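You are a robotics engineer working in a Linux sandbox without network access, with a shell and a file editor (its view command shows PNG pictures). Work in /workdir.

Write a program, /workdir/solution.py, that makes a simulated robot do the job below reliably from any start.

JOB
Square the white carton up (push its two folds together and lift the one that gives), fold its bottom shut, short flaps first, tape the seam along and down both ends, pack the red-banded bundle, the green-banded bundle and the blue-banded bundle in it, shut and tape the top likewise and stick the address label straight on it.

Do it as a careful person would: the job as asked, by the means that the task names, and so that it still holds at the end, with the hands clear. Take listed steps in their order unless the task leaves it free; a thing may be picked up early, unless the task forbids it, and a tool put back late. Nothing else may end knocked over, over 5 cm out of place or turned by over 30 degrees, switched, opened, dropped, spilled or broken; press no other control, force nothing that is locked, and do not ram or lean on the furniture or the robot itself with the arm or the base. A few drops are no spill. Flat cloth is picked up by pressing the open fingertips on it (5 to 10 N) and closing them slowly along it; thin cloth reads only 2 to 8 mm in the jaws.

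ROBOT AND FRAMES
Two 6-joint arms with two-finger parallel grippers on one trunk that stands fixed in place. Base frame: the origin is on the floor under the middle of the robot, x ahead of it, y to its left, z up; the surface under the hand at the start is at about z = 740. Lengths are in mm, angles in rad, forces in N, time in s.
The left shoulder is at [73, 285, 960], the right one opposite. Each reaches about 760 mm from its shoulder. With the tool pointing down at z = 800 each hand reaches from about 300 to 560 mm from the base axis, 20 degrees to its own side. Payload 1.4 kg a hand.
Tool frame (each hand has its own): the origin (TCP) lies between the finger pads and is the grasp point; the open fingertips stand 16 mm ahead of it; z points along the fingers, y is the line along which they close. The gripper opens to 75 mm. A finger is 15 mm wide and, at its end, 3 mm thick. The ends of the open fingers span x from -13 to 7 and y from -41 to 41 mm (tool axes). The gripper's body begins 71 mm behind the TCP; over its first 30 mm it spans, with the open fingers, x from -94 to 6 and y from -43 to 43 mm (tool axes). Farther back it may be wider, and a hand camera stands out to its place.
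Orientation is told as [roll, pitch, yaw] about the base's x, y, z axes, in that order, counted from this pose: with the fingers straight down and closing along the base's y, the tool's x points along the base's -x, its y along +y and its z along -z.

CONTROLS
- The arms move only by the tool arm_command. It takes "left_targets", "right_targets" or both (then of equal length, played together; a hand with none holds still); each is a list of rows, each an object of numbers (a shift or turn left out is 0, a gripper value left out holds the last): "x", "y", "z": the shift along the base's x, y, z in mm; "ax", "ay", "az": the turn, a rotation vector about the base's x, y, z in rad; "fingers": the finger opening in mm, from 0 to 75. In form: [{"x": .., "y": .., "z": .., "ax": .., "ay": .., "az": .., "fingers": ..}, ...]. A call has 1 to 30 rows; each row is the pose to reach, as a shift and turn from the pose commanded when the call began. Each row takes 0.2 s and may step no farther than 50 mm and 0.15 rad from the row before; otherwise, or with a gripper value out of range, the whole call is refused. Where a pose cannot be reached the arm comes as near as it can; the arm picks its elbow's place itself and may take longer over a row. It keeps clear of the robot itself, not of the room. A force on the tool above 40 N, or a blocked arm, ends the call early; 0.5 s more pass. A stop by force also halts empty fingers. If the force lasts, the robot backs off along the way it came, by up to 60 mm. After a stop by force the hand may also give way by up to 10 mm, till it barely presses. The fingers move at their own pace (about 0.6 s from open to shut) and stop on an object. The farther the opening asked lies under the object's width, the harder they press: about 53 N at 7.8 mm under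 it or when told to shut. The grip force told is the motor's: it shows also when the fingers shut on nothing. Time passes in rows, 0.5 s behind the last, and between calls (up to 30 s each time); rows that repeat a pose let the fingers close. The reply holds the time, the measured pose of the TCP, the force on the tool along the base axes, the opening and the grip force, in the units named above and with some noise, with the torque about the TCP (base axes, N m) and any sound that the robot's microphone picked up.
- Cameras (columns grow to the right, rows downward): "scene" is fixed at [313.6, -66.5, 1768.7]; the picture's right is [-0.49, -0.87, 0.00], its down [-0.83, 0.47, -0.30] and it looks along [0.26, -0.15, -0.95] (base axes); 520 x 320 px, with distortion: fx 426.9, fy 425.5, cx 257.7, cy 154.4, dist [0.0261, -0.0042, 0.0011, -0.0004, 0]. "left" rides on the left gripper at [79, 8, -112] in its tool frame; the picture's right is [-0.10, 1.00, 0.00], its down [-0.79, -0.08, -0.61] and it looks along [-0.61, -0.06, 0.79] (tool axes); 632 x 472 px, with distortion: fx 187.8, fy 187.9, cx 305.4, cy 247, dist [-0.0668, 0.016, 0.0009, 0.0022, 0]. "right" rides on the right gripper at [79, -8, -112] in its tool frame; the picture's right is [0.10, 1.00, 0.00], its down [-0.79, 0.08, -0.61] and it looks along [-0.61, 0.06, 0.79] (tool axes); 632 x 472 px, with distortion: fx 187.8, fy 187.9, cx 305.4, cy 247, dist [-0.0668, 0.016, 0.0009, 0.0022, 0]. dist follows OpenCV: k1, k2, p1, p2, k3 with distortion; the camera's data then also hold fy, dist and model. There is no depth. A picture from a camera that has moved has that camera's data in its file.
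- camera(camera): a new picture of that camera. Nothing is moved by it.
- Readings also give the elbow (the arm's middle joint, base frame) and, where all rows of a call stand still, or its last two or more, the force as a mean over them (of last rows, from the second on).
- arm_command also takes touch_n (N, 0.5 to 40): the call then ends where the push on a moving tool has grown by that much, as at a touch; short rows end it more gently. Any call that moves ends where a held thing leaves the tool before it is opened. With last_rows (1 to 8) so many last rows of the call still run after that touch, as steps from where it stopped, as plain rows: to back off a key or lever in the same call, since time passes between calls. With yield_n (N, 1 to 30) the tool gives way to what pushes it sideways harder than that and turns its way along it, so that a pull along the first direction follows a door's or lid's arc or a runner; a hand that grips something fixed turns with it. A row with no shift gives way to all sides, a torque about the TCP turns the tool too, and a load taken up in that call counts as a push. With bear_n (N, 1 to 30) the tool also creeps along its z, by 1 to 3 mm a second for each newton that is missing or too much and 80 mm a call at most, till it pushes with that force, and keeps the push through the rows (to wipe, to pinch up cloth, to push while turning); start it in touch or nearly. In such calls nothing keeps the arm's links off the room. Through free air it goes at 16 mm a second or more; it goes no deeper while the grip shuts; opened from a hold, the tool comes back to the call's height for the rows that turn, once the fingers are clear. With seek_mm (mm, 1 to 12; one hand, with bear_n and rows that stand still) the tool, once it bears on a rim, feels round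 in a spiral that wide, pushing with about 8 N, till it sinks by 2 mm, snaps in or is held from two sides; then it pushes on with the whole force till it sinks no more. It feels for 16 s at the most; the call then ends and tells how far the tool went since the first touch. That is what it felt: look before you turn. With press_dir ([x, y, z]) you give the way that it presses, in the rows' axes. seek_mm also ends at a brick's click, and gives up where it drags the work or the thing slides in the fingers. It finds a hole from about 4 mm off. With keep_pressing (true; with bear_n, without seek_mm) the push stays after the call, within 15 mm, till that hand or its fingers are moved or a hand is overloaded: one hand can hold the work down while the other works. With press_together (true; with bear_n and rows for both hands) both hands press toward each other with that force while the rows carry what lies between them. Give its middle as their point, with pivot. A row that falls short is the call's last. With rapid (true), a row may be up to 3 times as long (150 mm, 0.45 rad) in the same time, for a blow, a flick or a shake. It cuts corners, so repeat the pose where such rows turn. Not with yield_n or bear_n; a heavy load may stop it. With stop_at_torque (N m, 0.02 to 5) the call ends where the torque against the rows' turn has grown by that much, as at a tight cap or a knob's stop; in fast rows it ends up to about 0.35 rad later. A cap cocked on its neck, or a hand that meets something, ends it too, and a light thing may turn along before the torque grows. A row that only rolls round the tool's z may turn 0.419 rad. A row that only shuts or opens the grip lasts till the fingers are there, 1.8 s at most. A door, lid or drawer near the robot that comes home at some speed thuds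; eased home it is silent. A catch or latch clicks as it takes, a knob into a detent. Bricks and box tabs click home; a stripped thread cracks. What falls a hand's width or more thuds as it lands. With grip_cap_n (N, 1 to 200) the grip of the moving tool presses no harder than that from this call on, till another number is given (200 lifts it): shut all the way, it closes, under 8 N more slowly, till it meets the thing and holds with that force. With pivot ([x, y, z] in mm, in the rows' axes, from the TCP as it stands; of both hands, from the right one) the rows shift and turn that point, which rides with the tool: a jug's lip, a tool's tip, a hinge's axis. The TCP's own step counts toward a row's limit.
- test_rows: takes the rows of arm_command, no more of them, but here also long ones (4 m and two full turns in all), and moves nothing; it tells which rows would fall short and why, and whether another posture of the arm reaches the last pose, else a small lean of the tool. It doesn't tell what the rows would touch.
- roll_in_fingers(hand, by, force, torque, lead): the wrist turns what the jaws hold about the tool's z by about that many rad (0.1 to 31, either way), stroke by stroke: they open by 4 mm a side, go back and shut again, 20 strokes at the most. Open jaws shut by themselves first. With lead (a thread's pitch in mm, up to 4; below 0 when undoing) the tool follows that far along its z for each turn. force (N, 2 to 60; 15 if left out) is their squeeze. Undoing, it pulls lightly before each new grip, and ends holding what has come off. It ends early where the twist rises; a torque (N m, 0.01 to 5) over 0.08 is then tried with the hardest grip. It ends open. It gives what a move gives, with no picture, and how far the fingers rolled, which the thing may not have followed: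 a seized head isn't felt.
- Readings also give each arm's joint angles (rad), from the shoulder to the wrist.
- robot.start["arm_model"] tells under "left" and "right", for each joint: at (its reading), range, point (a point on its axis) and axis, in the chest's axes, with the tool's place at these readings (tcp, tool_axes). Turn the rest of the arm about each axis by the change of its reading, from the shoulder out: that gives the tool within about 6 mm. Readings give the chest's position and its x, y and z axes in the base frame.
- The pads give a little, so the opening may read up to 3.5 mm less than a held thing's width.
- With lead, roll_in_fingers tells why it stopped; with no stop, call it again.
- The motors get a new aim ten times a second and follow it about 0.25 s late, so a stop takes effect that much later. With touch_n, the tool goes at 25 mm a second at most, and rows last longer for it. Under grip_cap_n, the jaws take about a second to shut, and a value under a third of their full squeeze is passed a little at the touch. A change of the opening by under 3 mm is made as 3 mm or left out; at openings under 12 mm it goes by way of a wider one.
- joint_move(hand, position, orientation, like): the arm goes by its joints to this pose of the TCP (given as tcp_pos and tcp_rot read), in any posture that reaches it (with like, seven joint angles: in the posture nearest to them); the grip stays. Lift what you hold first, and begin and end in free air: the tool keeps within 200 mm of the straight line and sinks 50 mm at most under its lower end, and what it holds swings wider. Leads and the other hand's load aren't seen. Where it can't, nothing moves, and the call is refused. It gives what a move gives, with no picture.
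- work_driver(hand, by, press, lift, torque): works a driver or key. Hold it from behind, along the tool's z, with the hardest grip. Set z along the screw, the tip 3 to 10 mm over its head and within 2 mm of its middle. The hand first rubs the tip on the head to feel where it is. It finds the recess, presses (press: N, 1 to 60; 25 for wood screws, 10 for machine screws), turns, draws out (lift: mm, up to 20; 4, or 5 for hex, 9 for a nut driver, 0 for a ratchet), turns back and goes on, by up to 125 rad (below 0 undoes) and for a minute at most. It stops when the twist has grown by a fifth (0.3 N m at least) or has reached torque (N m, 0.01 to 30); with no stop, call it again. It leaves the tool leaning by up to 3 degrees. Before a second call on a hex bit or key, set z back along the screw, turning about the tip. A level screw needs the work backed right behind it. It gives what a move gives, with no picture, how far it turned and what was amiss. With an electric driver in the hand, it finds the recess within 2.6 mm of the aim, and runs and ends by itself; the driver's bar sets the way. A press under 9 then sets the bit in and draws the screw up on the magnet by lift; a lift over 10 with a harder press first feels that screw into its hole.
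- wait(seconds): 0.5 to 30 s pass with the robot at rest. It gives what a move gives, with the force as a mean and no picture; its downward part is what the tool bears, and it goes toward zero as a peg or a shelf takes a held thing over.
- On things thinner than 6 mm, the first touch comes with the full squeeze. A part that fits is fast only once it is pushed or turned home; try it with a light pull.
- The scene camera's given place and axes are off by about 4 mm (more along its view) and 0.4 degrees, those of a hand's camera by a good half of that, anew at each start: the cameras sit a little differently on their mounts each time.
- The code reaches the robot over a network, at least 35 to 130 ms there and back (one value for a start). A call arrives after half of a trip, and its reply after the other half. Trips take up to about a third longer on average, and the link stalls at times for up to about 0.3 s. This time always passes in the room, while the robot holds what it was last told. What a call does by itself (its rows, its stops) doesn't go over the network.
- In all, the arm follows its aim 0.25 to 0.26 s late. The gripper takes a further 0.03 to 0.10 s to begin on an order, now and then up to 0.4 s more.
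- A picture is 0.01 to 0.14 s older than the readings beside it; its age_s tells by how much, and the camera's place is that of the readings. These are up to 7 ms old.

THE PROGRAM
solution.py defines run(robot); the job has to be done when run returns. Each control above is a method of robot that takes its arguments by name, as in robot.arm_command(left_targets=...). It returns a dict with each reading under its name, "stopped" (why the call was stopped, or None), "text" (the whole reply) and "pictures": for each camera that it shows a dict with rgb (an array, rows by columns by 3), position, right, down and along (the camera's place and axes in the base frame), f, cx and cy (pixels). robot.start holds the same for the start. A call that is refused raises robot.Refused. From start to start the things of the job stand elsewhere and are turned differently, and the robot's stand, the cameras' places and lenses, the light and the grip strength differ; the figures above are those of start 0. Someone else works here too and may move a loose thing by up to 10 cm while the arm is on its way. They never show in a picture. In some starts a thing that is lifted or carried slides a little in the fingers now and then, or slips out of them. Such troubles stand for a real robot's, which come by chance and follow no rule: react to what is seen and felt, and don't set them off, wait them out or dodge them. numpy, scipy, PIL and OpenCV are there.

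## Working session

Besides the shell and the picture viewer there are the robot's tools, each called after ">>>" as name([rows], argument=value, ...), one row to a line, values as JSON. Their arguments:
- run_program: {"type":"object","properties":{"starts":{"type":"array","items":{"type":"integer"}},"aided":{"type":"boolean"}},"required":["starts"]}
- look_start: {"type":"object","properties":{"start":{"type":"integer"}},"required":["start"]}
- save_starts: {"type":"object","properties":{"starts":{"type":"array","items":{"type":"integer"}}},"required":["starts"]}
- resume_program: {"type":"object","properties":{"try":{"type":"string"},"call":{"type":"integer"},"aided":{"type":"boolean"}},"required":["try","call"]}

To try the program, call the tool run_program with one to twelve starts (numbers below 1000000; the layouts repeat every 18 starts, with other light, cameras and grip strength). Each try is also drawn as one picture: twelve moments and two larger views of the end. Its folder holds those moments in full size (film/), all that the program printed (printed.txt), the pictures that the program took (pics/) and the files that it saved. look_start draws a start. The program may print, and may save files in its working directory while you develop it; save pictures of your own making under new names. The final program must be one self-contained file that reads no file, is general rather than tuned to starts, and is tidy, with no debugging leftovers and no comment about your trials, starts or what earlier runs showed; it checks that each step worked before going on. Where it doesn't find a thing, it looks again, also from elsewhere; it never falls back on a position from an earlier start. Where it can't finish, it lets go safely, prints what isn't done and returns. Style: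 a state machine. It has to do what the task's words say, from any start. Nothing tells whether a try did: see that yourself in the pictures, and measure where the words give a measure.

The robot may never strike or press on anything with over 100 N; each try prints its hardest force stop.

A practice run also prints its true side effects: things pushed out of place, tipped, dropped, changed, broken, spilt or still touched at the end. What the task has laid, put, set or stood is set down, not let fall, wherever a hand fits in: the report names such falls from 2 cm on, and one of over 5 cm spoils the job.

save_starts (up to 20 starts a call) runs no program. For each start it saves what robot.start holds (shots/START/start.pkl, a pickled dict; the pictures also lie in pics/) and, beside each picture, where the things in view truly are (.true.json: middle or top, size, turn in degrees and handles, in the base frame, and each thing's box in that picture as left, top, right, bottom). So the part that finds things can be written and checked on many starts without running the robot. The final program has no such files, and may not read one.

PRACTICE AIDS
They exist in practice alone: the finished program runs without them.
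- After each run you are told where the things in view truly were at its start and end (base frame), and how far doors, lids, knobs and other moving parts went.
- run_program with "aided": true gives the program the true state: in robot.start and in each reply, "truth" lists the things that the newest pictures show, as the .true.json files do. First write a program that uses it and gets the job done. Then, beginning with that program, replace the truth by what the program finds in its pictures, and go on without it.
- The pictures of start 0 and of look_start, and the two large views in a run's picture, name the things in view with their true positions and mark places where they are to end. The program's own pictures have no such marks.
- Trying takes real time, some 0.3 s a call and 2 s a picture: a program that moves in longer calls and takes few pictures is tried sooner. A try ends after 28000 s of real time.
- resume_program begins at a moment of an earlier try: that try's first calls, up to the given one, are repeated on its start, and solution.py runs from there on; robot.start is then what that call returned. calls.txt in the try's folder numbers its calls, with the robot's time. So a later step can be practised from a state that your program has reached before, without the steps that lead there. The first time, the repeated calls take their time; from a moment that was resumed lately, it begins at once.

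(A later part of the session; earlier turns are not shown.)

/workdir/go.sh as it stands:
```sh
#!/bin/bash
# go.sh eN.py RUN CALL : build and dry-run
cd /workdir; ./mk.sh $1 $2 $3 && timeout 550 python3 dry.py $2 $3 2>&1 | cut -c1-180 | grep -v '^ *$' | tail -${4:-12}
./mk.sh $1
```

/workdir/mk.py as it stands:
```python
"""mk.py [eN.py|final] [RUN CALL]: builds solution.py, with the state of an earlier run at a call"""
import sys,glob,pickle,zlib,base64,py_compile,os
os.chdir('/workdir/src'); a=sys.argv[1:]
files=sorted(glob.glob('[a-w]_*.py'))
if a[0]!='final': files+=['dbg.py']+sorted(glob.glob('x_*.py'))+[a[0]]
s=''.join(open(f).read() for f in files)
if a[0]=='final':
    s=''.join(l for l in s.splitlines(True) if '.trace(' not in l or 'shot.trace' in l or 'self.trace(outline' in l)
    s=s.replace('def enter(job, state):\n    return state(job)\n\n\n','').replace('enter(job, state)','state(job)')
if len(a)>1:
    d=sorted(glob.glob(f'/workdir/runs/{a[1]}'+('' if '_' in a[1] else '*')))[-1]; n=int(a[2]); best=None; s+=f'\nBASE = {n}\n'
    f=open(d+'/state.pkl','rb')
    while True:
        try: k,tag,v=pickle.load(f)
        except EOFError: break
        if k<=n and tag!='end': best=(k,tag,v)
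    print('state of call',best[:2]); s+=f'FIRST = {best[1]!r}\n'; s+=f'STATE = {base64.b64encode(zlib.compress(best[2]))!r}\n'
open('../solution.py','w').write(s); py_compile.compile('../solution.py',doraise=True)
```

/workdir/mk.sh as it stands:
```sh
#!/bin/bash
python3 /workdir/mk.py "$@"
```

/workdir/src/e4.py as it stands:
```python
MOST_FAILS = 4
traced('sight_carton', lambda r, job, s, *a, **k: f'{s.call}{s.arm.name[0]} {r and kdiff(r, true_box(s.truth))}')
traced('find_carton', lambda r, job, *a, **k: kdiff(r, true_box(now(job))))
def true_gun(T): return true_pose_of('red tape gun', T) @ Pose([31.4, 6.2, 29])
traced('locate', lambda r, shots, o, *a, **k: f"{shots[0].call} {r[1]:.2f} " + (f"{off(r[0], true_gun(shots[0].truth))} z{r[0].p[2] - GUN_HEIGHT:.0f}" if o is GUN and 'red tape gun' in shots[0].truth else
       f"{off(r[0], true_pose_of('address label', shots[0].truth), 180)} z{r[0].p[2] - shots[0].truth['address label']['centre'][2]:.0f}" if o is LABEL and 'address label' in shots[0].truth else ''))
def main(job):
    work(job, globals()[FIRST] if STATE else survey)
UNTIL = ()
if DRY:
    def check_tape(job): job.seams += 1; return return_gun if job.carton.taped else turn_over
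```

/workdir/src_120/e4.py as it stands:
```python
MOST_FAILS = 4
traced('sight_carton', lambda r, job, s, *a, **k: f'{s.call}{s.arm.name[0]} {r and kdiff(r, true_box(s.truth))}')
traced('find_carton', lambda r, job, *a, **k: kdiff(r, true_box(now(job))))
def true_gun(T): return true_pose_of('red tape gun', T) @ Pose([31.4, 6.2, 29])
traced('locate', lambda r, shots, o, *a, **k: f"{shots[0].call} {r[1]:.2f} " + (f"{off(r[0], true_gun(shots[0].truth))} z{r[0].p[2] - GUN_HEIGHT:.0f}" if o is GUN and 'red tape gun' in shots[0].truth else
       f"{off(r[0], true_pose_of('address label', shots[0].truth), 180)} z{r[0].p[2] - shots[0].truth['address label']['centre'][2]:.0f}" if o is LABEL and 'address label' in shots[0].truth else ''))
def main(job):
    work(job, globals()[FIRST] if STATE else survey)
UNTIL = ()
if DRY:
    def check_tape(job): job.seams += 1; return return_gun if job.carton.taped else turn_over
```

```bash
cd /workdir; cat >> src/e4.py <<'EOF'
    def lid_gapes(job, taped): return False
EOF
cat src/e4.py | tail -4; ./go.sh e4.py 118_start141 69 60
```

```text
UNTIL = ()
if DRY:
    def check_tape(job): job.seams += 1; return return_gun if job.carton.taped else turn_over
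    def lid_gapes(job, taped): return False
state of call (68, 'shelve')
[511] -> take_gun t=145 real=55
   locate 513 1.00 (-9 1 1.4) z0
   locate 515 1.00 (-9 1 1.4) z0
   [520] hold (array([-80.21, -24.  ,  -3.99]), array([0., 0., 0.])) | [ 293. -336.  747.] yaw -135 [ 0. -1.  0.] th 2 L0 R0 F0 B0 | l0,0,0 r0,0,0
   [523] hold (array([-80.21, -24.  ,  -3.99]), array([0., 0., 0.])) | [ 293. -336.  747.] yaw -135 [ 0. -1.  0.] th 2 L0 R0 F0 B0 | l0,0,0 r0,0,0
[523] -> tape t=145 real=56
   [524] 140 -41 85 | [ 293. -336.  747.] yaw -135 [ 0. -1.  0.] th 2 L0 R0 F0 B0 | l0,0,0 r0,0,0
   [526] 126.0 -41.0 85.0 -7.0 | [ 293. -336.  747.] yaw -135 [ 0. -1.  0.] th 2 L0 R0 F0 B0 | l0,0,0 r0,0,0
   [527] 126.0 -13.0 85.0 -6.0 -1.0 | [ 293. -336.  747.] yaw -135 [ 0. -1.  0.] th 2 L0 R0 F0 B0 | l0,0,0 r0,0,0
   [529] 104 22 82 | [ 293. -336.  747.] yaw -135 [ 0. -1.  0.] th 2 L0 R0 F0 B0 | l0,0,0 r0,0,0
   [530] 104.0 16.0 82.0 0.0 3.0 | [ 293. -336.  747.] yaw -135 [ 0. -1.  0.] th 2 L0 R0 F0 B0 | l0,0,0 r0,0,0
   [531] 104.0 16.0 82.0 0.0 7.0 | [ 293. -336.  747.] yaw -135 [ 0. -1.  0.] th 2 L0 R0 F0 B0 | l0,0,0 r0,0,0
   [532] 25.0 16.0 82.0 -1.0 7.0 | [ 293. -336.  747.] yaw -135 [ 0. -1.  0.] th 2 L0 R0 F0 B0 | l0,0,0 r0,0,0
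   [536] -82.0 16.0 29.0 -1.0 7.0 | [ 293. -336.  747.] yaw -135 [ 0. -1.  0.] th 2 L0 R0 F0 B0 | l0,0,0 r0,0,0
   [537] -101.0 16.0 18.0 -1.0 7.0 | [ 293. -336.  747.] yaw -135 [ 0. -1.  0.] th 2 L0 R0 F0 B0 | l0,0,0 r0,0,0
   [538] -133 -21 -10 | [ 293. -336.  747.] yaw -135 [ 0. -1.  0.] th 2 L0 R0 F0 B0 | l0,0,0 r0,0,0
   [538] steady [15.5  5.6  1.3] [-75.   0.   3.] | [ 293. -336.  747.] yaw -135 [ 0. -1.  0.] th 2 L0 R0 F0 B0 | l0,0,0 r0,0,0
   [542] -126.0 -21.0 -10.0 3.0 | [ 293. -336.  747.] yaw -135 [ 0. -1.  0.] th 2 L0 R0 F0 B0 | l0,0,0 r0,0,0
   [544] -126.0 -21.0 -10.0 8.0 | [ 293. -336.  747.] yaw -135 [ 0. -1.  0.] th 2 L0 R0 F0 B0 | l0,0,0 r0,0,0
   [545] -126.0 -55.0 0.0 8.0 1.0 | [ 293. -336.  747.] yaw -135 [ 0. -1.  0.] th 2 L0 R0 F0 B0 | l0,0,0 r0,0,0
   [546] -126.0 -55.0 0.0 | [ 293. -336.  747.] yaw -135 [ 0. -1.  0.] th 2 L0 R0 F0 B0 | l0,0,0 r0,0,0
   [550] -190 -30 35 | [ 293. -336.  747.] yaw -135 [ 0. -1.  0.] th 2 L0 R0 F0 B0 | l0,0,0 r0,0,0
[550] -> put_gun_down t=145 real=57
   [553] hold (array([-80.21, -24.  ,  -3.99]), array([0., 0., 0.])) | [ 293. -336.  747.] yaw -135 [ 0. -1.  0.] th 2 L0 R0 F0 B0 | l0,0,0 r0,0,0
[558] -> check_tape t=145 real=58
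[558] -> return_gun t=145 real=58
   locate 560 1.00 (-9 1 1.4) z0
[560] -> reach_label t=145 real=58
   sight_carton 564r (129 112 47 y43.1 s-83 90 90 90 90)
   sight_carton 566r (129 112 47 y43.1 s-83 90 90 90 90)
   find_carton (129 112 47 y43.1 s-83 90 90 90 90)
   [566] slide 0.27 59 (array([  0., -50.,   0.]), np.float64(1.0)) 0.7891666666666668 | [ 293. -336.  747.] yaw -135 [ 0. -1.  0.] th 2 L0 R0 F0 B0 | l0,0,0 r0,0,0
   [570] 0 0 | [ 293. -336.  747.] yaw -135 [ 0. -1.  0.] th 2 L0 R0 F0 B0 | l0,0,0 r0,0,0
   [571] 0 3 | [ 293. -336.  747.] yaw -135 [ 0. -1.  0.] th 2 L0 R0 F0 B0 | l0,0,0 r0,0,0
   [572] 0 8.0 | [ 293. -336.  747.] yaw -135 [ 0. -1.  0.] th 2 L0 R0 F0 B0 | l0,0,0 r0,0,0
   [573] 2 8.0 | [ 293. -336.  747.] yaw -135 [ 0. -1.  0.] th 2 L0 R0 F0 B0 | l0,0,0 r0,0,0
   [574] 3 8.0 | [ 293. -336.  747.] yaw -135 [ 0. -1.  0.] th 2 L0 R0 F0 B0 | l0,0,0 r0,0,0
   [575] 3 0 | [ 293. -336.  747.] yaw -135 [ 0. -1.  0.] th 2 L0 R0 F0 B0 | l0,0,0 r0,0,0
   [576] 3 0 | [ 293. -336.  747.] yaw -135 [ 0. -1.  0.] th 2 L0 R0 F0 B0 | l0,0,0 r0,0,0
[576] -> reach_label t=145 real=65
   sight_carton 581r (129 62 47 y43.1 s-83 90 90 90 90)
   sight_carton 583r (129 62 47 y43.1 s-83 90 90 90 90)
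   find_carton (129 62 47 y43.1 s-83 90 90 90 90)
[583] -> take_label t=145 real=66
   [583] 0.7891666666666668 left [  3. -59.   0.] [ 0.  0. -1.] 15 | [ 293. -336.  747.] yaw -135 [ 0. -1.  0.] th 2 L0 R0 F0 B0 | l0,0,0 r0,0,0
   locate 586 1.00 (-18 -2 -0.7) z-0
[590] -> stick_label t=145 real=67
   sight_carton 593r (129 62 47 y43.1 s-83 90 90 90 90)
   [593] aim True (array([0., 0., 0.]), array([0., 0., 0.])) | [ 293. -336.  747.] yaw -135 [ 0. -1.  0.] th 2 L0 R0 F0 B0 | l0,0,0 r0,0,0
   [594] laid 0.733730495604236 [ 0.03  0.1  -1.  ] | [ 293. -336.  747.] yaw -135 [ 0. -1.  0.] th 2 L0 R0 F0 B0 | l0,0,0 r0,0,0
   [598] released | [ 293. -336.  747.] yaw -135 [ 0. -1.  0.] th 2 L0 R0 F0 B0 | l0,0,0 r0,0,0
[599] -> press_label t=145 real=67
   sight_carton 602r (129 62 47 y43.1 s-83 90 90 90 90)
   locate 602 1.00 (-235 -128 -47.0) z32
   [602] label 1.0 [  0. -31.   3.] -90.0 | [ 293. -336.  747.] yaw -135 [ 0. -1.  0.] th 2 L0 R0 F0 B0 | l0,0,0 r0,0,0
   sight_carton 614r (129 62 47 y43.1 s-83 90 90 90 90)
   locate 614 1.00 (-235 -128 -47.0) z32
   [614] label 1.0 [  0. -31.   3.] -90.0 | [ 293. -336.  747.] yaw -135 [ 0. -1.  0.] th 2 L0 R0 F0 B0 | l0,0,0 r0,0,0
The carton is packed, taped and labelled.
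end 617
```

```bash
cd /workdir; cat src/k_shut.py src/l_tape.py src/w_run.py
```

```text
# ---------------------------------------------------------------- folding the flaps shut

HEEL_TIP, HEEL_WAY = np.array([-12.0, 0, 15]), unit([81.0, 0, 80])      # the ridge behind the shut fingers
SPRUNG = 51 * DEG                                                       # where a flap rests that has been shut
SHUT = {(side, TOP): math.pi / 2 for side in SIDES}
PADDLE = np.array([-40, 65.0, -58])                                     # on the broad back of an open finger
SHORT_STROKE = [(12, 17, 35, 7.5), (25, 15, 35, 8), (40, 12, 35, 7.5), (55, 8, 35, 7), (70, 2, 30, 6.5),
                (85, -6, 25, 6.5), (96, -14, 20, 7), (104, -21, 18, 7),
                (104, -21, 18, 7)]                                      # the flap's angle, the heel's slope and overlap, the force
LONG_STROKE = [(12, 12, 9.5), (25, 10, 10.5), (37, 8, 11.5), (50, 6, 12), (60, 4, 11), (72, 2, 9.5), (83, 0, 9),
               (90, 0, 10)]                                             # the flap's angle, the paddle's roll, the force


def heel_step(spot, way, slope, back, push, yaw=0, roll=0):
    """The heel on a spot, some way back from the fingertips, which point along a way and rise by a slope."""
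    ahead = about(Z, yaw * DEG) @ way * math.cos(slope * DEG) + Z * math.sin(slope * DEG)
    R = axes(ahead, x=Z) @ about(Z, roll * DEG) @ axes(HEEL_WAY, x=X).T
    point = HEEL_TIP - back * HEEL_WAY - Y * np.sign(R[2, 1]) * (3 + 0.22 * back) * min(1, abs(roll) / 15)
    return Step(placed(spot, R, point), push, 0, point)


def short_stroke(carton, side, yaw=0, roll=0, shift=0):
    """The heel bears on the free edge of a short flap, and slides it in and down from where it stands."""
    way, now = -carton.wall(side).R[:, 2], carton.angles[side, TOP] / DEG
    stages = [stage for stage in SHORT_STROKE if stage[0] > now + 8]
    stages = [(now, stages[0][1], 35, force) for force in (3, 6.5)] + stages
    return [heel_step(carton.flap(side, TOP, angle * DEG).at([shift, FLAP, BOARD]) - 8 * Z * (angle < 90), way, slope,
                      back, force * (0.15 * way * (angle < 80) - Z), yaw, roll) for angle, slope, back, force in stages]


def long_step(carton, side, angle, roll, force):
    """The left paddle bears on the left end of a long flap's free edge."""
    along, inward = carton.pose.R[:, 0], -carton.wall(side).R[:, 2]
    shy = np.interp(angle, (50, 83), (1, 0)) * (side == 'front')    # keeps the upper finger off the right hand's camera
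    R = axes(along - (0.14 - 0.12 * shy) * Z, y=-Z) @ about(Z, -SIDES[side][1] * roll * DEG)
    spot = carton.flap(side, TOP, angle * DEG).at([0, FLAP, BOARD]) - (90 + 6 * shy) * along
    return Step(placed(spot, R, PADDLE), force * (0.12 * inward - Z), 75, PADDLE)


def long_stroke(carton, side):
    """The paddle slides a long flap in and down from where it stands."""
    now = carton.angles[side, TOP] / DEG
    stages = [stage for stage in LONG_STROKE if stage[0] > min(now, 70) + 6]
    return [long_step(carton, side, *stage) for stage in [(now, stages[0][1], force) for force in (3, 7)] + stages]


def bridge_step(carton, height, force, back=0, aside=0):
    """The right heel across the free edges of both short flaps."""
    return heel_step(carton.lid.at([back - 3, 25 + aside, height]), -carton.pose.R[:, 0], 0, 59, -force * Z, 0, -8)


def latch_step(carton, height, force):
    """The right fingertips on the folded front flap."""
    return heel_step(carton.lid.at([65, -32, height]), -carton.pose.R[:, 0], -14, 0, -force * Z, 0, -8)


def bear(job, arm, steps, settled=3):
    """Goes through steps that press down, harder where the tool lags behind and less hard where it runs ahead."""
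    extra = 0.0
    for number, step in enumerate(steps):
        for _ in range(3):
            job.follow({arm: [Step(step.pose, step.push - extra * Z, step.fingers, step.point)]}, 60)
            if number > 2 and number % 2: job.trace(number, round(extra, 1))
            behind = lag(arm)[2] * (number >= settled)
            extra = np.clip(extra + 0.12 * behind, -1, 3.5)
            if behind < 9:
                break
        if behind > 22:
            raise Failed('a flap does not give')


def spread(job):
    """Bends the long flap outward that leans in most, since the short ones catch on it."""
    job.rest(job.left)
    carton = find_carton(job, dict.fromkeys(SHORT, (-6, 80)) | dict.fromkeys(LONG, (-12, 28)), along=X)
    own, side = carton.at(Pose()), max(LONG, key=lambda side: carton.angles[side, TOP])
    lean = carton.angles[side, TOP] / DEG
    job.trace('spread', side, round(lean, 1))
    if lean < 0.5:
        return line_up
    angles = np.interp(range(6), (0, 3, 5), (lean, max(-8 - lean, -28), -3)) * DEG
    grips = flap_pinches(side)
    tools, options = own.flap(side, TOP, angles)[:, None] @ grips, []
    for arm in job.arms:
        score = job.rate(arm, carton.pose @ join(tools, drawn_off(tools[::5])), opening=24, touching=True,
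                         ignore=('arm', 'carton')).min(0)
        score = np.minimum(score, hand_room(own, tools[0], 24) / 10) - np.abs(grips.p[:, 0]) / 200
        options.append((score.max(), arm, tools[:, score.argmax()]))
    _, arm, tools = max(options, key=lambda option: option[0])
    pose = pinch_flap(job, arm, tools[0]).pose
    job.follow({arm: [Step(pose @ tool, -6 * Z) for tool in tools] + [Step(pose @ tools[-1])]}, 30)
    job.grip(arm, 30)
    job.move(arm, pose @ drawn_off(tools[-1]), speed=60)
    job.note_carton(job.carton.folded({(side, TOP): 0.0}))
    return line_up


def fold_short(job):
    """Breaks the creases of the short flaps, so that they stay half folded."""
    carton = job.carton
    side = next((side for side in SHORT if carton.angles[side, TOP] < 49 * DEG), None)
    if not side or carton.closing:
        return fold_long
    if max(carton.angles[side, TOP] for side in LONG) > (6 + 2 * job.visits[spread]) * DEG:
        return spread
    arm, options = job.left if side == 'left' else job.right, grid(span(30, 10), span(45, 15), span(25, 25))
    poses = stack([stack([step.pose for step in short_stroke(carton, side, *one)[1::2]]) for one in options])
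    score = np.minimum(job.rate(arm, poses, opening=0, ignore=('arm', 'carton')),
                       hand_room(carton, poses, 0, ('carton ' + side,)) / 15).min(1)
    chosen = options[(score - np.abs(options) @ [1 / 200, 1 / 300, 1 / 300]).argmax()]
    job.rest(job.other(arm))
    carton = hover(job, arm, lambda seen: short_stroke(seen, side, *chosen)[0].pose + 28 * Z, 0)
    steps = short_stroke(carton, side, *chosen)
    bear(job, arm, steps)
    job.follow({arm: [Step(steps[-4].pose), Step(steps[-5].pose + 55 * Z)]}, 80)
    job.note_carton(job.carton.folded({(side, TOP): 55 * DEG}))
    job.rest(job.left)
    find_carton(job, {side: (-6, 80)})
    return fold_short if side == 'left' else line_up


def fold_down(job, side, upto=90):
    """Brings the left hand over a long flap and folds it. Gives the steps beyond an angle, which are left out."""
    eye = job.right if side == 'front' else job.left
    steps = long_stroke(hover(job, job.left, lambda seen: long_stroke(seen, side)[0].pose + 25 * Z, 75, eye), side)
    later = sum(stage[0] > upto for stage in LONG_STROKE)
    bear(job, job.left, steps[:len(steps) - later])
    return steps[len(steps) - later:]


def holds_lid(job):
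    """Whether the left hand still bears on the shut flaps."""
    return job.left.aim.push is not None and abs(lag(job.left)[2]) < 12


def lid_gapes(job, taped):
    """Looks whether the inside of the carton shows between its long flaps; where there may be tape, beside that."""
    spots = grid(span(28, 7), span(66, 3), [BOARD])
    points = find_carton(job).lid.at(spots[np.abs(spots[:, 1]) >= 36 * taped])
    whites = [shot.colour_at(whiteness, points) for shot in job.carton_views]
    return any((white < 0.6 * np.percentile(np.nan_to_num(white), 85)).mean() > 0.1 for white in whites)


def fold_long(job):
    """Holds the short flaps down and folds the long ones over them; the left hand stays to keep all shut."""
    left, right = job.arms
    if not job.carton.closing:
        carton = hover(job, right, lambda seen: bridge_step(seen, 85, 0).pose, 0)
        bear(job, right, [bridge_step(carton, *mark) for mark in ((45, 1), (30, 4, -7), (15, 7, -11), (0, 11, -10))])
        if lag(right)[2] > 10:
            raise Failed('the short flaps do not go down')
        job.note_carton(job.carton.folded({(side, TOP): 95 * DEG for side in SHORT}))
        steps = fold_down(job, 'front', 50)
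        job.follow({right: [bridge_step(carton, *mark) for mark in ((8, 0, 0, 4), (40, 0, 35, 8), (100, 0, 85, 10))]}, 80)
        bear(job, left, steps, 0)
    else:
        fold_down(job, 'front')
    job.note_carton(job.carton.folded({(side, TOP): math.pi / 2 for side in (*SHORT, 'front')}))
    carton = hover(job, right, lambda seen: latch_step(seen, 30, 0).pose, 0)
    bear(job, right, [latch_step(carton, 4, force) for force in (3, 11)])
    job.follow({left: [Step(left.true_pose()), Step(left.true_pose() + 100 * Z)]}, 100)
    fold_down(job, 'back')
    job.move(left, left.aim.pose, push=-12 * Z, point=PADDLE)
    job.follow({right: [latch_step(carton, height, 0) for height in (4, 50)]}, 80)
    job.note_carton(job.carton.folded(SHUT))
    if lid_gapes(job, job.lid_stuck) or not holds_lid(job):
        raise Failed('the long flaps are not held shut')
    job.trace('shut')
    return swing


def review_flaps(job):
    """Sees how the flaps stand after they had to be let go. Long ones that look shut are folded all the same."""
    if job.lid_stuck:
        return line_up
    sprung, wedged = (SHUT | {('front', TOP): SPRUNG, ('back', TOP): angle} for angle in (SPRUNG, 0.0))
    if job.carton.closing:
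        carton = find_carton(job, dict.fromkeys(LONG, (-6, 64)), [sprung, wedged, SHUT])
    else:
        eased = {(side, TOP): min(job.carton.angles[side, TOP], 55 * DEG) for side in SHORT}
        carton = find_carton(job, dict.fromkeys(SHORT, (-6, 84)) | {'front': (-6, 64)}, [eased, wedged])
    job.note_carton(carton.folded({(side, TOP): min(carton.angles[side, TOP], 58 * DEG) for side in LONG}))
    return line_up


# ---------------------------------------------------------------- taping

ROLLER, ROLLER_RADIUS = np.array([108.0, -59, 0]), 12.5
TAPE_TRACK = [(140, -41, 85), (131, 22, 85), (25, 15, 82), (-104, 15, 18), (-133, 20, 10), (-126, -21, -10),
              (-126, -55, 0), (-126, -55, 45), (-160, -55, 40)]     # the roller's x and z, and the handle's rise


def gun_pose(x, z, rise):
    """The gun in the lid's frame, its handle leading to the left."""
    return placed([x, 0, z], about(Y, rise * DEG) @ about(X, math.pi / 2), ROLLER)


def held_balls(grip, balls):
    return np.column_stack([grip.local(balls[:, :3]), balls[:, 3]])


def taping_scores(job, poses):
    """Scores an array of poses of the standing carton for the gun's getting round it."""
    grip = gun_grip(tilt=-3)
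    track = stack([Carton(Pose()).lid @ gun_pose(*mark) @ grip for mark in TAPE_TRACK])
    score = job.rate(job.right, poses[:, None] @ track, opening=22, load=held_balls(grip, GUN_BALLS),
                     ignore=('arm', 'carton')).min(1)
    rim = grid(span(113, 56), span(78, 78), (25, 75))
    foot = poses.at(rim) * [1, 1, 0] + (TABLE + rim[:, 2:]) * Z
    crossing = (poses.p[:, 1] + 235) / 100      # farther to the right, the forearms meet as the left end is taped
    return np.min([score, job.table_room(foot, ('carton',), 45) / 25, crossing], 0)


def work_scores(job, poses):
    """Scores an array of poses of the standing carton for being packed, shut and taped there."""
    carton = Carton(Pose())
    bridge = bridge_step(carton, 0, 0, -10).pose
    tasks = [(job.left, [long_step(carton, side, angle, roll, 0).pose + 20 * Z * (angle == 0)
                         for side in LONG for angle, roll in ((0, 12), (90, 0))], 75),
             (job.right, [bridge_step(carton, 85, 0).pose, bridge, latch_step(carton, 4, 0).pose], 0)]
    if poses.p[0, 2] < ON_FLAPS - 30:
        tasks.append((job.right, [packing_path(colour)[k] @ PACK_GRIPS[colour][0] for colour in BANDS for k in (0, -1)], 60))
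    scores = [job.rate(arm, poses[:, None] @ stack(keys), opening=opening, load=NO_LOAD, ignore=('arm', 'carton')).min(1)
              for arm, keys, opening in tasks]
    centres, radii = job.right.balls(job.right.reach(poses @ bridge)[0])
    wrist = carton.blocks()[f'carton back flap {TOP}'].distance(poses.inverse().at(centres[:, :LINKS])) - radii[:LINKS]
    return np.min(scores + [taping_scores(job, poses), (wrist.min(-1) - 1) / 12], 0)


def work_place(job, height):
    """The best pose for the standing carton, with room for its being set down a little off."""
    xs, ys, yaws = range(380, 521, 14), range(-224, -83, 12), range(-104, -71, 4)
    poses = slid(Pose(height * Z), grid(xs, ys, yaws))
    score = np.clip(work_scores(job, poses), -0.5, 1).reshape(len(xs), len(ys), -1)
    return poses[(uniform_filter(score, 3, mode='constant') + 0.3 * score).argmax()]


def swing(job):
    """Swings the shut carton about its left end, where the left hand holds it, if the gun would not get round it."""
    arm, carton, angles = job.right, job.carton, span(24, 2)
    pivot = Pose(carton.pose.at(-95 * X))
    swings = pivot @ Pose(R=about(Z, angles * DEG)) @ pivot.inverse()
    scores = np.minimum(taping_scores(job, swings @ carton.pose), 0.9)
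    best = (uniform_filter(scores, 3) - np.abs(angles) / 200).argmax()
    job.trace('swing', np.round(scores[::2], 1), angles[best])
    if scores[angles == 0] > min(0.5, scores[best] - 0.15):
        return take_gun
    wall = carton.wall('front' if angles[best] > 0 else 'back')
    out = wall.R[:, 2]
    poses = join(*(placed(wall.at([0, up, BOARD + 10]) + 90 * carton.pose.R[:, 0], TURNS, TIP) for up in (0, 28)))
    gaps = hand_room(carton, poses, 0)
    poses = (poses + -gaps[:, None] * out)[gaps > -6]
    ways = join(poses[None] + 20 * out, swings[[best], None] @ poses)
    score = job.rate(arm, ways, opening=0, touching=True, ignore=('carton',)).min(0) - 0.2 * poses.R[:, :, 2] @ out
    pose = poses[score.argmax()]
    job.trace(score.max(), pose.R[:, 2])
    job.travel(arm, pose + 20 * out, 0)
    job.move(arm, pose, speed=60)
    job.move(arm, swings[best] @ pose, push=-2 * out, speed=40)
    job.settle(arm, 4, 2)
    job.trace('swung')
    job.move(arm, swings[best] @ pose + 30 * out)
    job.note_carton(carton.at(swings[best] @ carton.pose))
    find_carton(job)
    return swing


def steadying_step(job, carton, steps):
    """The left fingertips press stiffly on the lid, near the seam and clear of some steps of the right arm."""
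    (left, right), turns = job.arms, TURNS[TURNS[:, 2, 2] < -0.4]
    push = -13 * Z - 3.5 * carton.pose.R[:, 0]
    poses = join(*(placed(carton.lid.at(spot), turns, TIP) for spot in grid((-15, -45, -75), span(50, 25), [BOARD])))
    poses = poses[left.reach(poses + 45 * Z)[1] > 0.03]
    poses = poses[job.rate(left, poses, opening=0, touching=True, ignore=('arm',)) > 0.4]
    q, others = left.reach(poses)[0], right.reach(stack([step.pose for step in steps]))[0]
    sent = right.balls([*others, job.command(right, right.aim), *(job.command(right, step) for step in steps)],
                       load=NO_LOAD, as_read=True)
    room = job.clearance(left, q, 0, ignore=('carton',), other_q=others, touching=True)
    for force in (push * Z, push):
        torque = left.torques(q, force, TIP)
        strain = left.strain(q, force, TIP)
        ordered = q + torque / STIFFNESS / np.maximum(strain, 1)[:, None]
        room = np.minimum(room, apart(left.balls(ordered, 0, as_read=True), sent))
    aside = np.abs(carton.lid.local(poses.at(TIP))[:, 1])
    best = (np.minimum(room, 12) - np.maximum(10 * strain, 40 * strain - 30) - aside / 9).argmax()
    job.trace('steady', np.round([room.max(), room[best], strain[best]], 1), carton.lid.local(poses[best].at(TIP)))
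    return Step(poses[best], push / max(strain[best], 1))


def tape(job):
    """Rolls the gun up the right end, along the seam and down the left end, and draws it off over its blade."""
    left, right = job.arms
    carton, felt = job.carton, np.zeros(3)
    along, wall, top = carton.pose.R[:, 0], HALF[0] + BOARD + ROLLER_RADIUS, BOARD + ROLLER_RADIUS

    def step(x, z, rise, sideways=0, down=0):
        """The roller's place and the handle's rise, with the pushes along the carton and down."""
        pose = carton.lid @ (gun_pose(x, z, rise) + felt) @ right.grasp
        return Step(pose, sideways * along - down * Z, point=right.grasp.local(ROLLER))

    def roll(*marks):
        """Gives how far the roller ends off its aim."""
        job.follow({right: [step(*mark) for mark in marks]}, 45)
        job.trace(*np.round(marks[-1]))
        return lag(right) @ carton.pose.R

    def feel(*marks):
        off = roll(*marks)
        if norm(off) > 28:
            raise Failed('the carton gives way under the gun')
        return np.clip(off, -12, 12)

    def roll_steadied(push, mark):
        """Rolls on while the left hand pushes, as hard as the arms leave each other room for."""
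        for part in (1, 0.85, 0.7, 0.5):
            with suppress(Stopped):
                if not np.array_equal(left.aim.push, part * push):
                    job.follow({left: [Step(steady.pose, part * push)]}, 60)
                return roll(mark)
        return np.zeros(3)

    def postures(*marks):
        return right.reach(stack([step(*mark).pose for mark in marks]))[0]

    if not holds_lid(job):
        raise Failed('the left hand has lost its hold on the flaps')
    roll((140, -41, 85))
    job.settle(right)
    job.move(left, left.aim.pose, push=2 * along - 12 * Z, point=PADDLE)
    felt[0] = feel((wall, -41, 85, -3), (wall, -41, 85, -7), (wall, -41, 85, -7))[0]
    roll((wall, -13, 85, -6.5, -1))
    job.move(left, left.aim.pose, push=-12 * Z, point=PADDLE)
    roll((127, -13, 85), (131, 22, 85, 0, -1), (104, 22, 82))
    felt[2] = feel((104, top, 82), (104, top, 82, 0, 3))[2]
    felt[2] += feel((104, top, 82, 0, 7))[2] / 2
    roll((65, top, 82, -1, 7), (25, top, 82, -1, 7))

    job.follow({left: [Step(left.aim.pose), Step(left.aim.pose + (70 * Z - 40 * along))]}, 80)
    job.make_way(left, postures((25, top, 82), (-20, top, 60), (-65, top, 38), *TAPE_TRACK[3:]))
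    ahead = np.clip(roll((-20, top, 60, -1, 7), (-55, top, 43, -1, 7), (-82, top, 29, -1, 7))[0], -12, 12)
    roll((-101 - ahead, top, 18, -1, 7))
    roll((-106, 18, 18), (-133, 20, 10), (-133, -21, -10))
    job.settle(right)

    steady = steadying_step(job, carton, [step(-wall, -21, -10, 7.5), step(-wall, -55, 0, 7.5)])
    job.travel(left, steady.pose + 25 * Z, 0, margin=10)
    job.settle(left, 1.5)
    job.follow({left: [Step(steady.pose), Step(steady.pose, -4 * Z)]}, 60)
    felt[0] += np.clip(roll_steadied(0.85 * steady.push * Z, (-wall, -21, -10, 3))[0], -12, 12)
    felt[0] += np.clip(roll_steadied(steady.push, (-wall, -21, -10, 7.5))[0] - 8, 0, 25)
    roll_steadied(steady.push, (-wall, -55, 0, 7.5, 1))
    roll_steadied(steady.push, (-wall, -55, 0))
    job.follow({left: [Step(steady.pose), Step(steady.pose + 45 * Z)]}, 80)
    job.make_way(left, postures((-wall, -55, 0), (-wall, -55, 25), *TAPE_TRACK[-2:]))
    roll((-wall, -55, 52), (-160, -55, 45), (-190, -30, 35))
    return put_gun_down


def tape_shows(job, arm, side):
    """Whether the tape is seen on the lid near one end, and whether it is seen to run down that end."""
    carton, across = job.carton, span(42, 6)
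    wall = carton.wall(side)
    rows = [carton.lid.at(grid([x * SIDES[side][0]], across, [BOARD + 1])) for x in (60, 90)]
    rows += [wall.at(grid(across, [up], [BOARD + 1])) for up in (21, 30)]
    job.rest(job.other(arm))
    shot = job.look_from(arm, np.vstack(rows), (130, 230), 0.93, side=unit(wall.R[:, 2] + Z))
    colours = shot.colour_at(warmth, np.array(rows))
    brown = colours > middle(colours[:, [0, 1, -2, -1]]) + 0.25
    job.trace(side, brown.sum(1), np.isnan(colours).sum(1))
    return ((brown | np.isnan(colours)).sum(1) >= 4).reshape(2, 2).all(1)


def check_tape(job):
    """Sees that the lid stays shut by itself, and that the tape runs over it and down both ends."""
    job.rest(job.left)
    job.lid_stuck = False
    if lid_gapes(job, True):
        raise Failed('the tape does not keep the flaps shut')
    along, down = np.all([tape_shows(job, job.right, 'right'), tape_shows(job, job.left, 'left')], 0)
    if not (along and down):
        job.lid_stuck = along
        raise Failed('the tape does not run ' + ('down both ends' if along else 'along the seam'))
    job.seams = 1 + job.carton.taped
    return return_gun if job.carton.taped else turn_over


# ---------------------------------------------------------------- the state machine

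PATIENCE, MOST_VISITS = 3, 25
AFTER_FAILURE = {square_up: place_flat, stand_up: review_carton, line_up: review_carton, fold_short: spread,
                 fold_long: review_flaps, swing: review_flaps, take_gun: review_flaps, tape: check_tape,
                 put_gun_down: check_tape, check_tape: review_flaps, turn_over: review_carton, pack: line_up,
                 take_label: reach_label, stick_label: review_label}     # other states are tried again


def ease_off(job, arm):
    job.move(arm, arm.true_pose())


def put_back(job, arm):
    """Lays what a hand holds where it came from."""
    if arm.held and job.taken == 'gun':
        put_gun_down(job)
    elif arm.held and job.taken == 'carton':
        set_carton_down(job, arm, job.carton.pose)
    elif arm.held:
        colour = job.taken.split()[-1]
        lay_bundle(job, arm, colour, arm.grasp, job.bundles[colour])


def set_down(job, arm):
    """Lowers what a hand still holds till it rests on what is below, and opens the fingers."""
    if arm.held:
        centres, radii = arm.balls(arm.q)
        job.shift(arm, (TABLE - (centres[:, 2] - radii).min()) * Z, touch_n=8)
        job.grip(arm, 75)
        job.shift(arm, 50 * Z)


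def stow(job, arm):
    """Empties a hand and rests the arm; if no way is found, it is drawn back along its fingers and up."""
    try:
        put_back(job, arm)
        job.rest(arm)
    except Failed:
        job.shift(arm, -30 * arm.aim.pose.R[:, 2], touch_n=20)
        job.shift(arm, 90 * Z, touch_n=20)


def let_go(job, arms):
    """Ends all pushing, lays down what is held, and draws the arms back; an empty one first, else the higher."""
    arms = sorted(arms, key=lambda arm: (arm.held, -arm.read.p[2]))
    for act in (ease_off, stow, stow, set_down, Job.rest):
        for arm in arms:
            with suppress(Exception):
                act(job, arm)


def report(job):
    steps = {'squaring the carton up': job.carton, 'shutting and taping its bottom': job.seams > 0,
             **{f'packing the {colour}-banded bundle': colour in job.packed for colour in BANDS},
             'shutting and taping its top': job.seams > 1, 'sticking the label on': job.label_place}
    undone = [name for name, done in steps.items() if not done]
    print('Not done: ' + ', '.join(undone) if undone else 'The carton is packed, taped and labelled.')


def enter(job, state):
    return state(job)


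def recover(job, state):
    """Lets go as far as is needed after a state has failed, and gives the state in which that can be made good."""
    if state is take_gun and holds_lid(job):
        let_go(job, [job.right])
        return take_gun
    if not job.label_hold:
        let_go(job, job.arms)
    return AFTER_FAILURE.get(state, state)


def work(job, state):
    """Each state does one step, checks it, and gives the next."""
    failures = Counter()
    while state and job.visits[state] < MOST_VISITS:
        job.visits[state] += 1
        try:
            failures[state], state = 0, enter(job, state)
        except Exception as reason:
            print(f'{state.__name__}: {reason}')
            failures[state] += 1
            if failures[state] <= PATIENCE:
                state = recover(job, state)
            elif state is return_gun:
                let_go(job, job.arms)
                state = reach_label
            else:
                break
    let_go(job, job.arms)
    report(job)


def run(robot):
    work(Job(robot), survey)
```

```bash
cd /workdir; ./mk.sh e4.py; tail -5 solution.py; grep -c "STATE = " solution.py; grep -n "^STATE\|^BASE\|^FIRST" solution.py | cut -c1-100
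```

```text
    work(job, globals()[FIRST] if STATE else survey)
UNTIL = ()
if DRY:
    def check_tape(job): job.seams += 1; return return_gun if job.carton.taped else turn_over
    def lid_gapes(job, taped): return False
0
```

>>> run_program(starts=[163,164,165,167,170,171,172,173,177,178,179,168], aided=true)

```text
start 163: the program ran to its end; ended at 1281 s after 685 calls; force stops 0; side effects: none; picture: runs/121_start163/film.png
truly, at the start (base frame, mm): red-banded bundle middle [689.0, 39.0, 757.0], turned 144.0 degrees; white carton inside top [359.0, -190.0, 818.0], turned -107.0 degrees; green-banded bundle middle [497.0, -15.0, 757.0], turned 33.0 degrees; blue-banded bundle middle [592.0, -75.0, 757.0], turned -135.0 degrees; address label middle [763.0, -82.0, 815.0], turned -155.0 degrees; white carton left bottom flap middle [331.0, -145.0, 748.0], turned to 0.0 degrees (shut 90.0, open 0.0); white carton front bottom flap middle [317.0, -177.0, 742.0], turned to 0.0 degrees (shut 90.0, open 0.0); white carton left wall middle [412.0, -169.0, 748.0], turned to 2.0 degrees (shut 90.0, open 0.0); white carton back bottom flap middle [274.0, -321.0, 751.0], turned to 0.0 degrees (shut 90.0, open 0.0); white carton back wall middle [359.0, -346.0, 751.0], turned to 178.0 degrees (shut 90.0, open 0.0); white carton left top flap middle [494.0, -193.0, 748.0], turned to 0.0 degrees (shut 90.0, open 0.0); white carton front top flap middle [487.0, -228.0, 742.0], turned to 0.0 degrees (shut 90.0, open 0.0); white carton back top flap middle [444.0, -372.0, 751.0], turned to 0.0 degrees (shut 90.0, open 0.0)
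truly, at the end (base frame, mm): white carton middle [368.0, -187.0, 792.0], turned 84.0 degrees; address label middle [414.0, -192.0, 845.0], turned 174.0 degrees; white carton left top flap middle [436.0, -265.0, 839.0], turned to 89.7 degrees (shut 90.0, open 0.0); red tape gun middle [198.0, -572.0, 769.0], turned -14.0 degrees; white carton left wall middle [433.0, -304.0, 792.0], turned to 87.4 degrees (shut 90.0, open 0.0); white carton front top flap middle [406.0, -191.0, 843.0], turned to 90.0 degrees (shut 90.0, open 0.0); white carton back top flap middle [484.0, -193.0, 843.0], turned to 89.6 degrees (shut 90.0, open 0.0)
truly, parts that move: white carton left bottom flap turns from 90 (shut) to 0 (open) degrees: 0 at the start, -5.6 to 100.6 on the way, 89.7 at the end; white carton front bottom flap turns from 90 (shut) to 0 (open) degrees: 0 at the start, -1.5 to 90 on the way, 90 at the end; white carton left wall turns from 90 (shut) to 0 (open) degrees: 2 at the start, 2 to 135 on the way, 87.4 at the end; white carton back bottom flap turns from 90 (shut) to 0 (open) degrees: 0 at the start, -4 to 90.3 on the way, 90 at the end; white carton back wall turns from 90 (shut) to 0 (open) degrees: 178 at the start, 45 to 178 on the way, 92.6 at the end; white carton left top flap turns from 90 (shut) to 0 (open) degrees: 0 at the start, 0 to 98.3 on the way, 89.7 at the end; white carton front top flap turns from 90 (shut) to 0 (open) degrees: 0 at the start, -0.7 to 90.3 on the way, 90 at the end; white carton back top flap turns from 90 (shut) to 0 (open) degrees: 0 at the start, -1.4 to 90.2 on the way, 89.6 at the end

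start 164: the program ran to its end; ended at 237 s after 131 calls; force stops 0; side effects: bundle red is still touched; bundle green is still touched; picture: runs/121_start164/film.png
truly, at the start (base frame, mm): red-banded bundle middle [573.0, 25.0, 757.0], turned 38.0 degrees; white carton inside top [370.0, -274.0, 818.0], turned -159.0 degrees; green-banded bundle middle [546.0, -172.0, 757.0], turned -129.0 degrees; blue-banded bundle middle [599.0, -282.0, 757.0], turned 128.0 degrees; address label middle [667.0, -33.0, 815.0], turned -127.0 degrees; white carton back bottom flap middle [214.0, -285.0, 751.0], turned to 0.0 degrees (shut 90.0, open 0.0); white carton front bottom flap middle [354.0, -232.0, 742.0], turned to 0.0 degrees (shut 90.0, open 0.0); white carton left bottom flap middle [388.0, -224.0, 748.0], turned to 0.0 degrees (shut 90.0, open 0.0); white carton back wall middle [245.0, -368.0, 751.0], turned to 178.0 degrees (shut 90.0, open 0.0); white carton left wall middle [418.0, -303.0, 748.0], turned to 2.0 degrees (shut 90.0, open 0.0); white carton right bottom flap middle [182.0, -301.0, 744.0], turned to -0.0 degrees (shut 90.0, open 0.0); white carton back top flap middle [277.0, -451.0, 751.0], turned to 0.0 degrees (shut 90.0, open 0.0); white carton front top flap middle [417.0, -399.0, 742.0], turned to 0.0 degrees (shut 90.0, open 0.0); white carton left top flap middle [448.0, -383.0, 748.0], turned to 0.0 degrees (shut 90.0, open 0.0); red tape gun middle [200.0, -585.0, 769.0], turned -48.0 degrees
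truly, at the end (base frame, mm): red-banded bundle middle [126.0, -13.0, 873.0], turned 166.0 degrees; white carton inside top [370.0, -274.0, 818.0], turned -159.0 degrees; green-banded bundle middle [127.0, 86.0, 873.0], turned 166.0 degrees; blue-banded bundle middle [601.0, -291.0, 767.0], turned 129.0 degrees; address label middle [667.0, -33.0, 815.0], turned -127.0 degrees; white carton back top flap middle [277.0, -451.0, 751.0], turned to 0.0 degrees (shut 90.0, open 0.0); white carton back wall middle [245.0, -368.0, 751.0], turned to 178.0 degrees (shut 90.0, open 0.0); red tape gun middle [200.0, -585.0, 769.0], turned -48.0 degrees; white carton front top flap middle [417.0, -399.0, 742.0], turned to 0.0 degrees (shut 90.0, open 0.0); white carton left top flap middle [448.0, -383.0, 748.0], turned to 0.0 degrees (shut 90.0, open 0.0); white carton back bottom flap middle [214.0, -285.0, 751.0], turned to 0.0 degrees (shut 90.0, open 0.0); white carton left wall middle [418.0, -303.0, 748.0], turned to 2.0 degrees (shut 90.0, open 0.0); white carton front bottom flap middle [354.0, -232.0, 742.0], turned to 0.0 degrees (shut 90.0, open 0.0)
truly, parts that move: white carton back bottom flap turns from 90 (shut) to 0 (open) degrees: 0 at the start, 0 to 0 on the way, 0 at the end; white carton front bottom flap turns from 90 (shut) to 0 (open) degrees: 0 at the start, 0 to 0 on the way, 0 at the end; white carton left bottom flap turns from 90 (shut) to 0 (open) degrees: 0 at the start, 0 to 0 on the way, 0 at the end; white carton back wall turns from 90 (shut) to 0 (open) degrees: 178 at the start, 178 to 178 on the way, 178 at the end; white carton left wall turns from 90 (shut) to 0 (open) degrees: 2 at the start, 2 to 2 on the way, 2 at the end; white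 carton right bottom flap turns from 90 (shut) to 0 (open) degrees: -0 at the start, -0 to -0 on the way, -0 at the end; white carton back top flap turns from 90 (shut) to 0 (open) degrees: 0 at the start, 0 to 0 on the way, 0 at the end; white carton front top flap turns from 90 (shut) to 0 (open) degrees: 0 at the start, 0 to 0 on the way, 0 at the end

start 165: the program ran to its end; ended at 1479 s after 759 calls; force stops 0; side effects: none; picture: runs/121_start165/film.png
truly, at the start (base frame, mm): white carton middle [305.0, -297.0, 742.0], turned -97.0 degrees; red-banded bundle middle [530.0, 49.0, 757.0], turned 23.0 degrees; white carton inside top [260.0, -292.0, 818.0], turned -97.0 degrees; green-banded bundle middle [372.0, -62.0, 757.0], turned -128.0 degrees; blue-banded bundle middle [519.0, -120.0, 757.0], turned -28.0 degrees; address label middle [632.0, -171.0, 815.0], turned -129.0 degrees; white carton left wall middle [309.0, -262.0, 748.0], turned to 2.0 degrees (shut 90.0, open 0.0); white carton left bottom flap middle [225.0, -252.0, 748.0], turned to 0.0 degrees (shut 90.0, open 0.0); white carton front bottom flap middle [217.0, -286.0, 742.0], turned to 0.0 degrees (shut 90.0, open 0.0); white carton left top flap middle [393.0, -272.0, 748.0], turned to 0.0 degrees (shut 90.0, open 0.0); white carton front top flap middle [393.0, -308.0, 742.0], turned to 0.0 degrees (shut 90.0, open 0.0); white carton back wall middle [287.0, -446.0, 751.0], turned to 178.0 degrees (shut 90.0, open 0.0); white carton back bottom flap middle [199.0, -435.0, 751.0], turned to 0.0 degrees (shut 90.0, open 0.0); white carton back top flap middle [375.0, -456.0, 751.0], turned to 0.0 degrees (shut 90.0, open 0.0); red tape gun middle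 [63.0, -574.0, 769.0], turned -25.0 degrees; carton leaflet middle [597.0, -544.0, 873.0], turned -139.0 degrees
truly, at the end (base frame, mm): white carton middle [316.0, -236.0, 792.0], turned 83.0 degrees; address label middle [358.0, -248.0, 845.0], turned 172.0 degrees; white carton left top flap middle [384.0, -321.0, 839.0], turned to 89.7 degrees (shut 90.0, open 0.0); white carton front top flap middle [354.0, -241.0, 843.0], turned to 90.0 degrees (shut 90.0, open 0.0); white carton left wall middle [378.0, -359.0, 792.0], turned to 91.3 degrees (shut 90.0, open 0.0); white carton back top flap middle [430.0, -255.0, 843.0], turned to 89.7 degrees (shut 90.0, open 0.0); white carton right top flap middle [401.0, -175.0, 839.0], turned to 89.7 degrees (shut 90.0, open 0.0); white carton back wall middle [468.0, -260.0, 792.0], turned to 88.7 degrees (shut 90.0, open 0.0); red tape gun middle [62.0, -574.0, 769.0], turned -24.0 degrees; carton leaflet middle [597.0, -544.0, 873.0], turned -139.0 degrees
truly, parts that move: white carton left wall turns from 90 (shut) to 0 (open) degrees: 2 at the start, 2 to 135 on the way, 91.3 at the end; white carton left bottom flap turns from 90 (shut) to 0 (open) degrees: 0 at the start, -5.3 to 101 on the way, 89.7 at the end; white carton front bottom flap turns from 90 (shut) to 0 (open) degrees: 0 at the start, -1.7 to 90 on the way, 89.8 at the end; white carton left top flap turns from 90 (shut) to 0 (open) degrees: 0 at the start, 0 to 98.8 on the way, 89.7 at the end; white carton front top flap turns from 90 (shut) to 0 (open) degrees: 0 at the start, -2.2 to 90.3 on the way, 90 at the end; white carton back wall turns from 90 (shut) to 0 (open) degrees: 178 at the start, 45 to 178 on the way, 88.7 at the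 end; white carton back bottom flap turns from 90 (shut) to 0 (open) degrees: 0 at the start, -4.2 to 90.3 on the way, 90 at the end; white carton back top flap turns from 90 (shut) to 0 (open) degrees: 0 at the start, -2.3 to 90 on the way, 89.7 at the end

start 167: the program ran to its end; ended at 1440 s after 733 calls; force stops 0; side effects: none; picture: runs/121_start167/film.png
truly, at the start (base frame, mm): red-banded bundle middle [563.0, 204.0, 757.0], turned -50.0 degrees; white carton inside top [319.0, -46.0, 818.0], turned -144.0 degrees; green-banded bundle middle [488.0, 94.0, 757.0], turned 78.0 degrees; blue-banded bundle middle [564.0, -19.0, 757.0], turned 108.0 degrees; address label middle [679.0, 99.0, 815.0], turned -129.0 degrees; carton leaflet middle [606.0, -317.0, 873.0], turned -119.0 degrees; white carton back top flap middle [275.0, -242.0, 751.0], turned to 0.0 degrees (shut 90.0, open 0.0); white carton front top flap middle [397.0, -154.0, 742.0], turned to 0.0 degrees (shut 90.0, open 0.0); white carton left bottom flap middle [323.0, 7.0, 748.0], turned to 0.0 degrees (shut 90.0, open 0.0); white carton left top flap middle [423.0, -131.0, 748.0], turned to 0.0 degrees (shut 90.0, open 0.0); white carton front bottom flap middle [293.0, -10.0, 742.0], turned to 0.0 degrees (shut 90.0, open 0.0); white carton back wall middle [223.0, -170.0, 751.0], turned to 178.0 degrees (shut 90.0, open 0.0); white carton left wall middle [373.0, -62.0, 748.0], turned to 2.0 degrees (shut 90.0, open 0.0); red tape gun middle [110.0, -450.0, 769.0], turned -22.0 degrees; white carton back bottom flap middle [171.0, -98.0, 751.0], turned to 0.0 degrees (shut 90.0, open 0.0); label feeder middle [699.0, 83.0, 777.0], turned -129.0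 degrees
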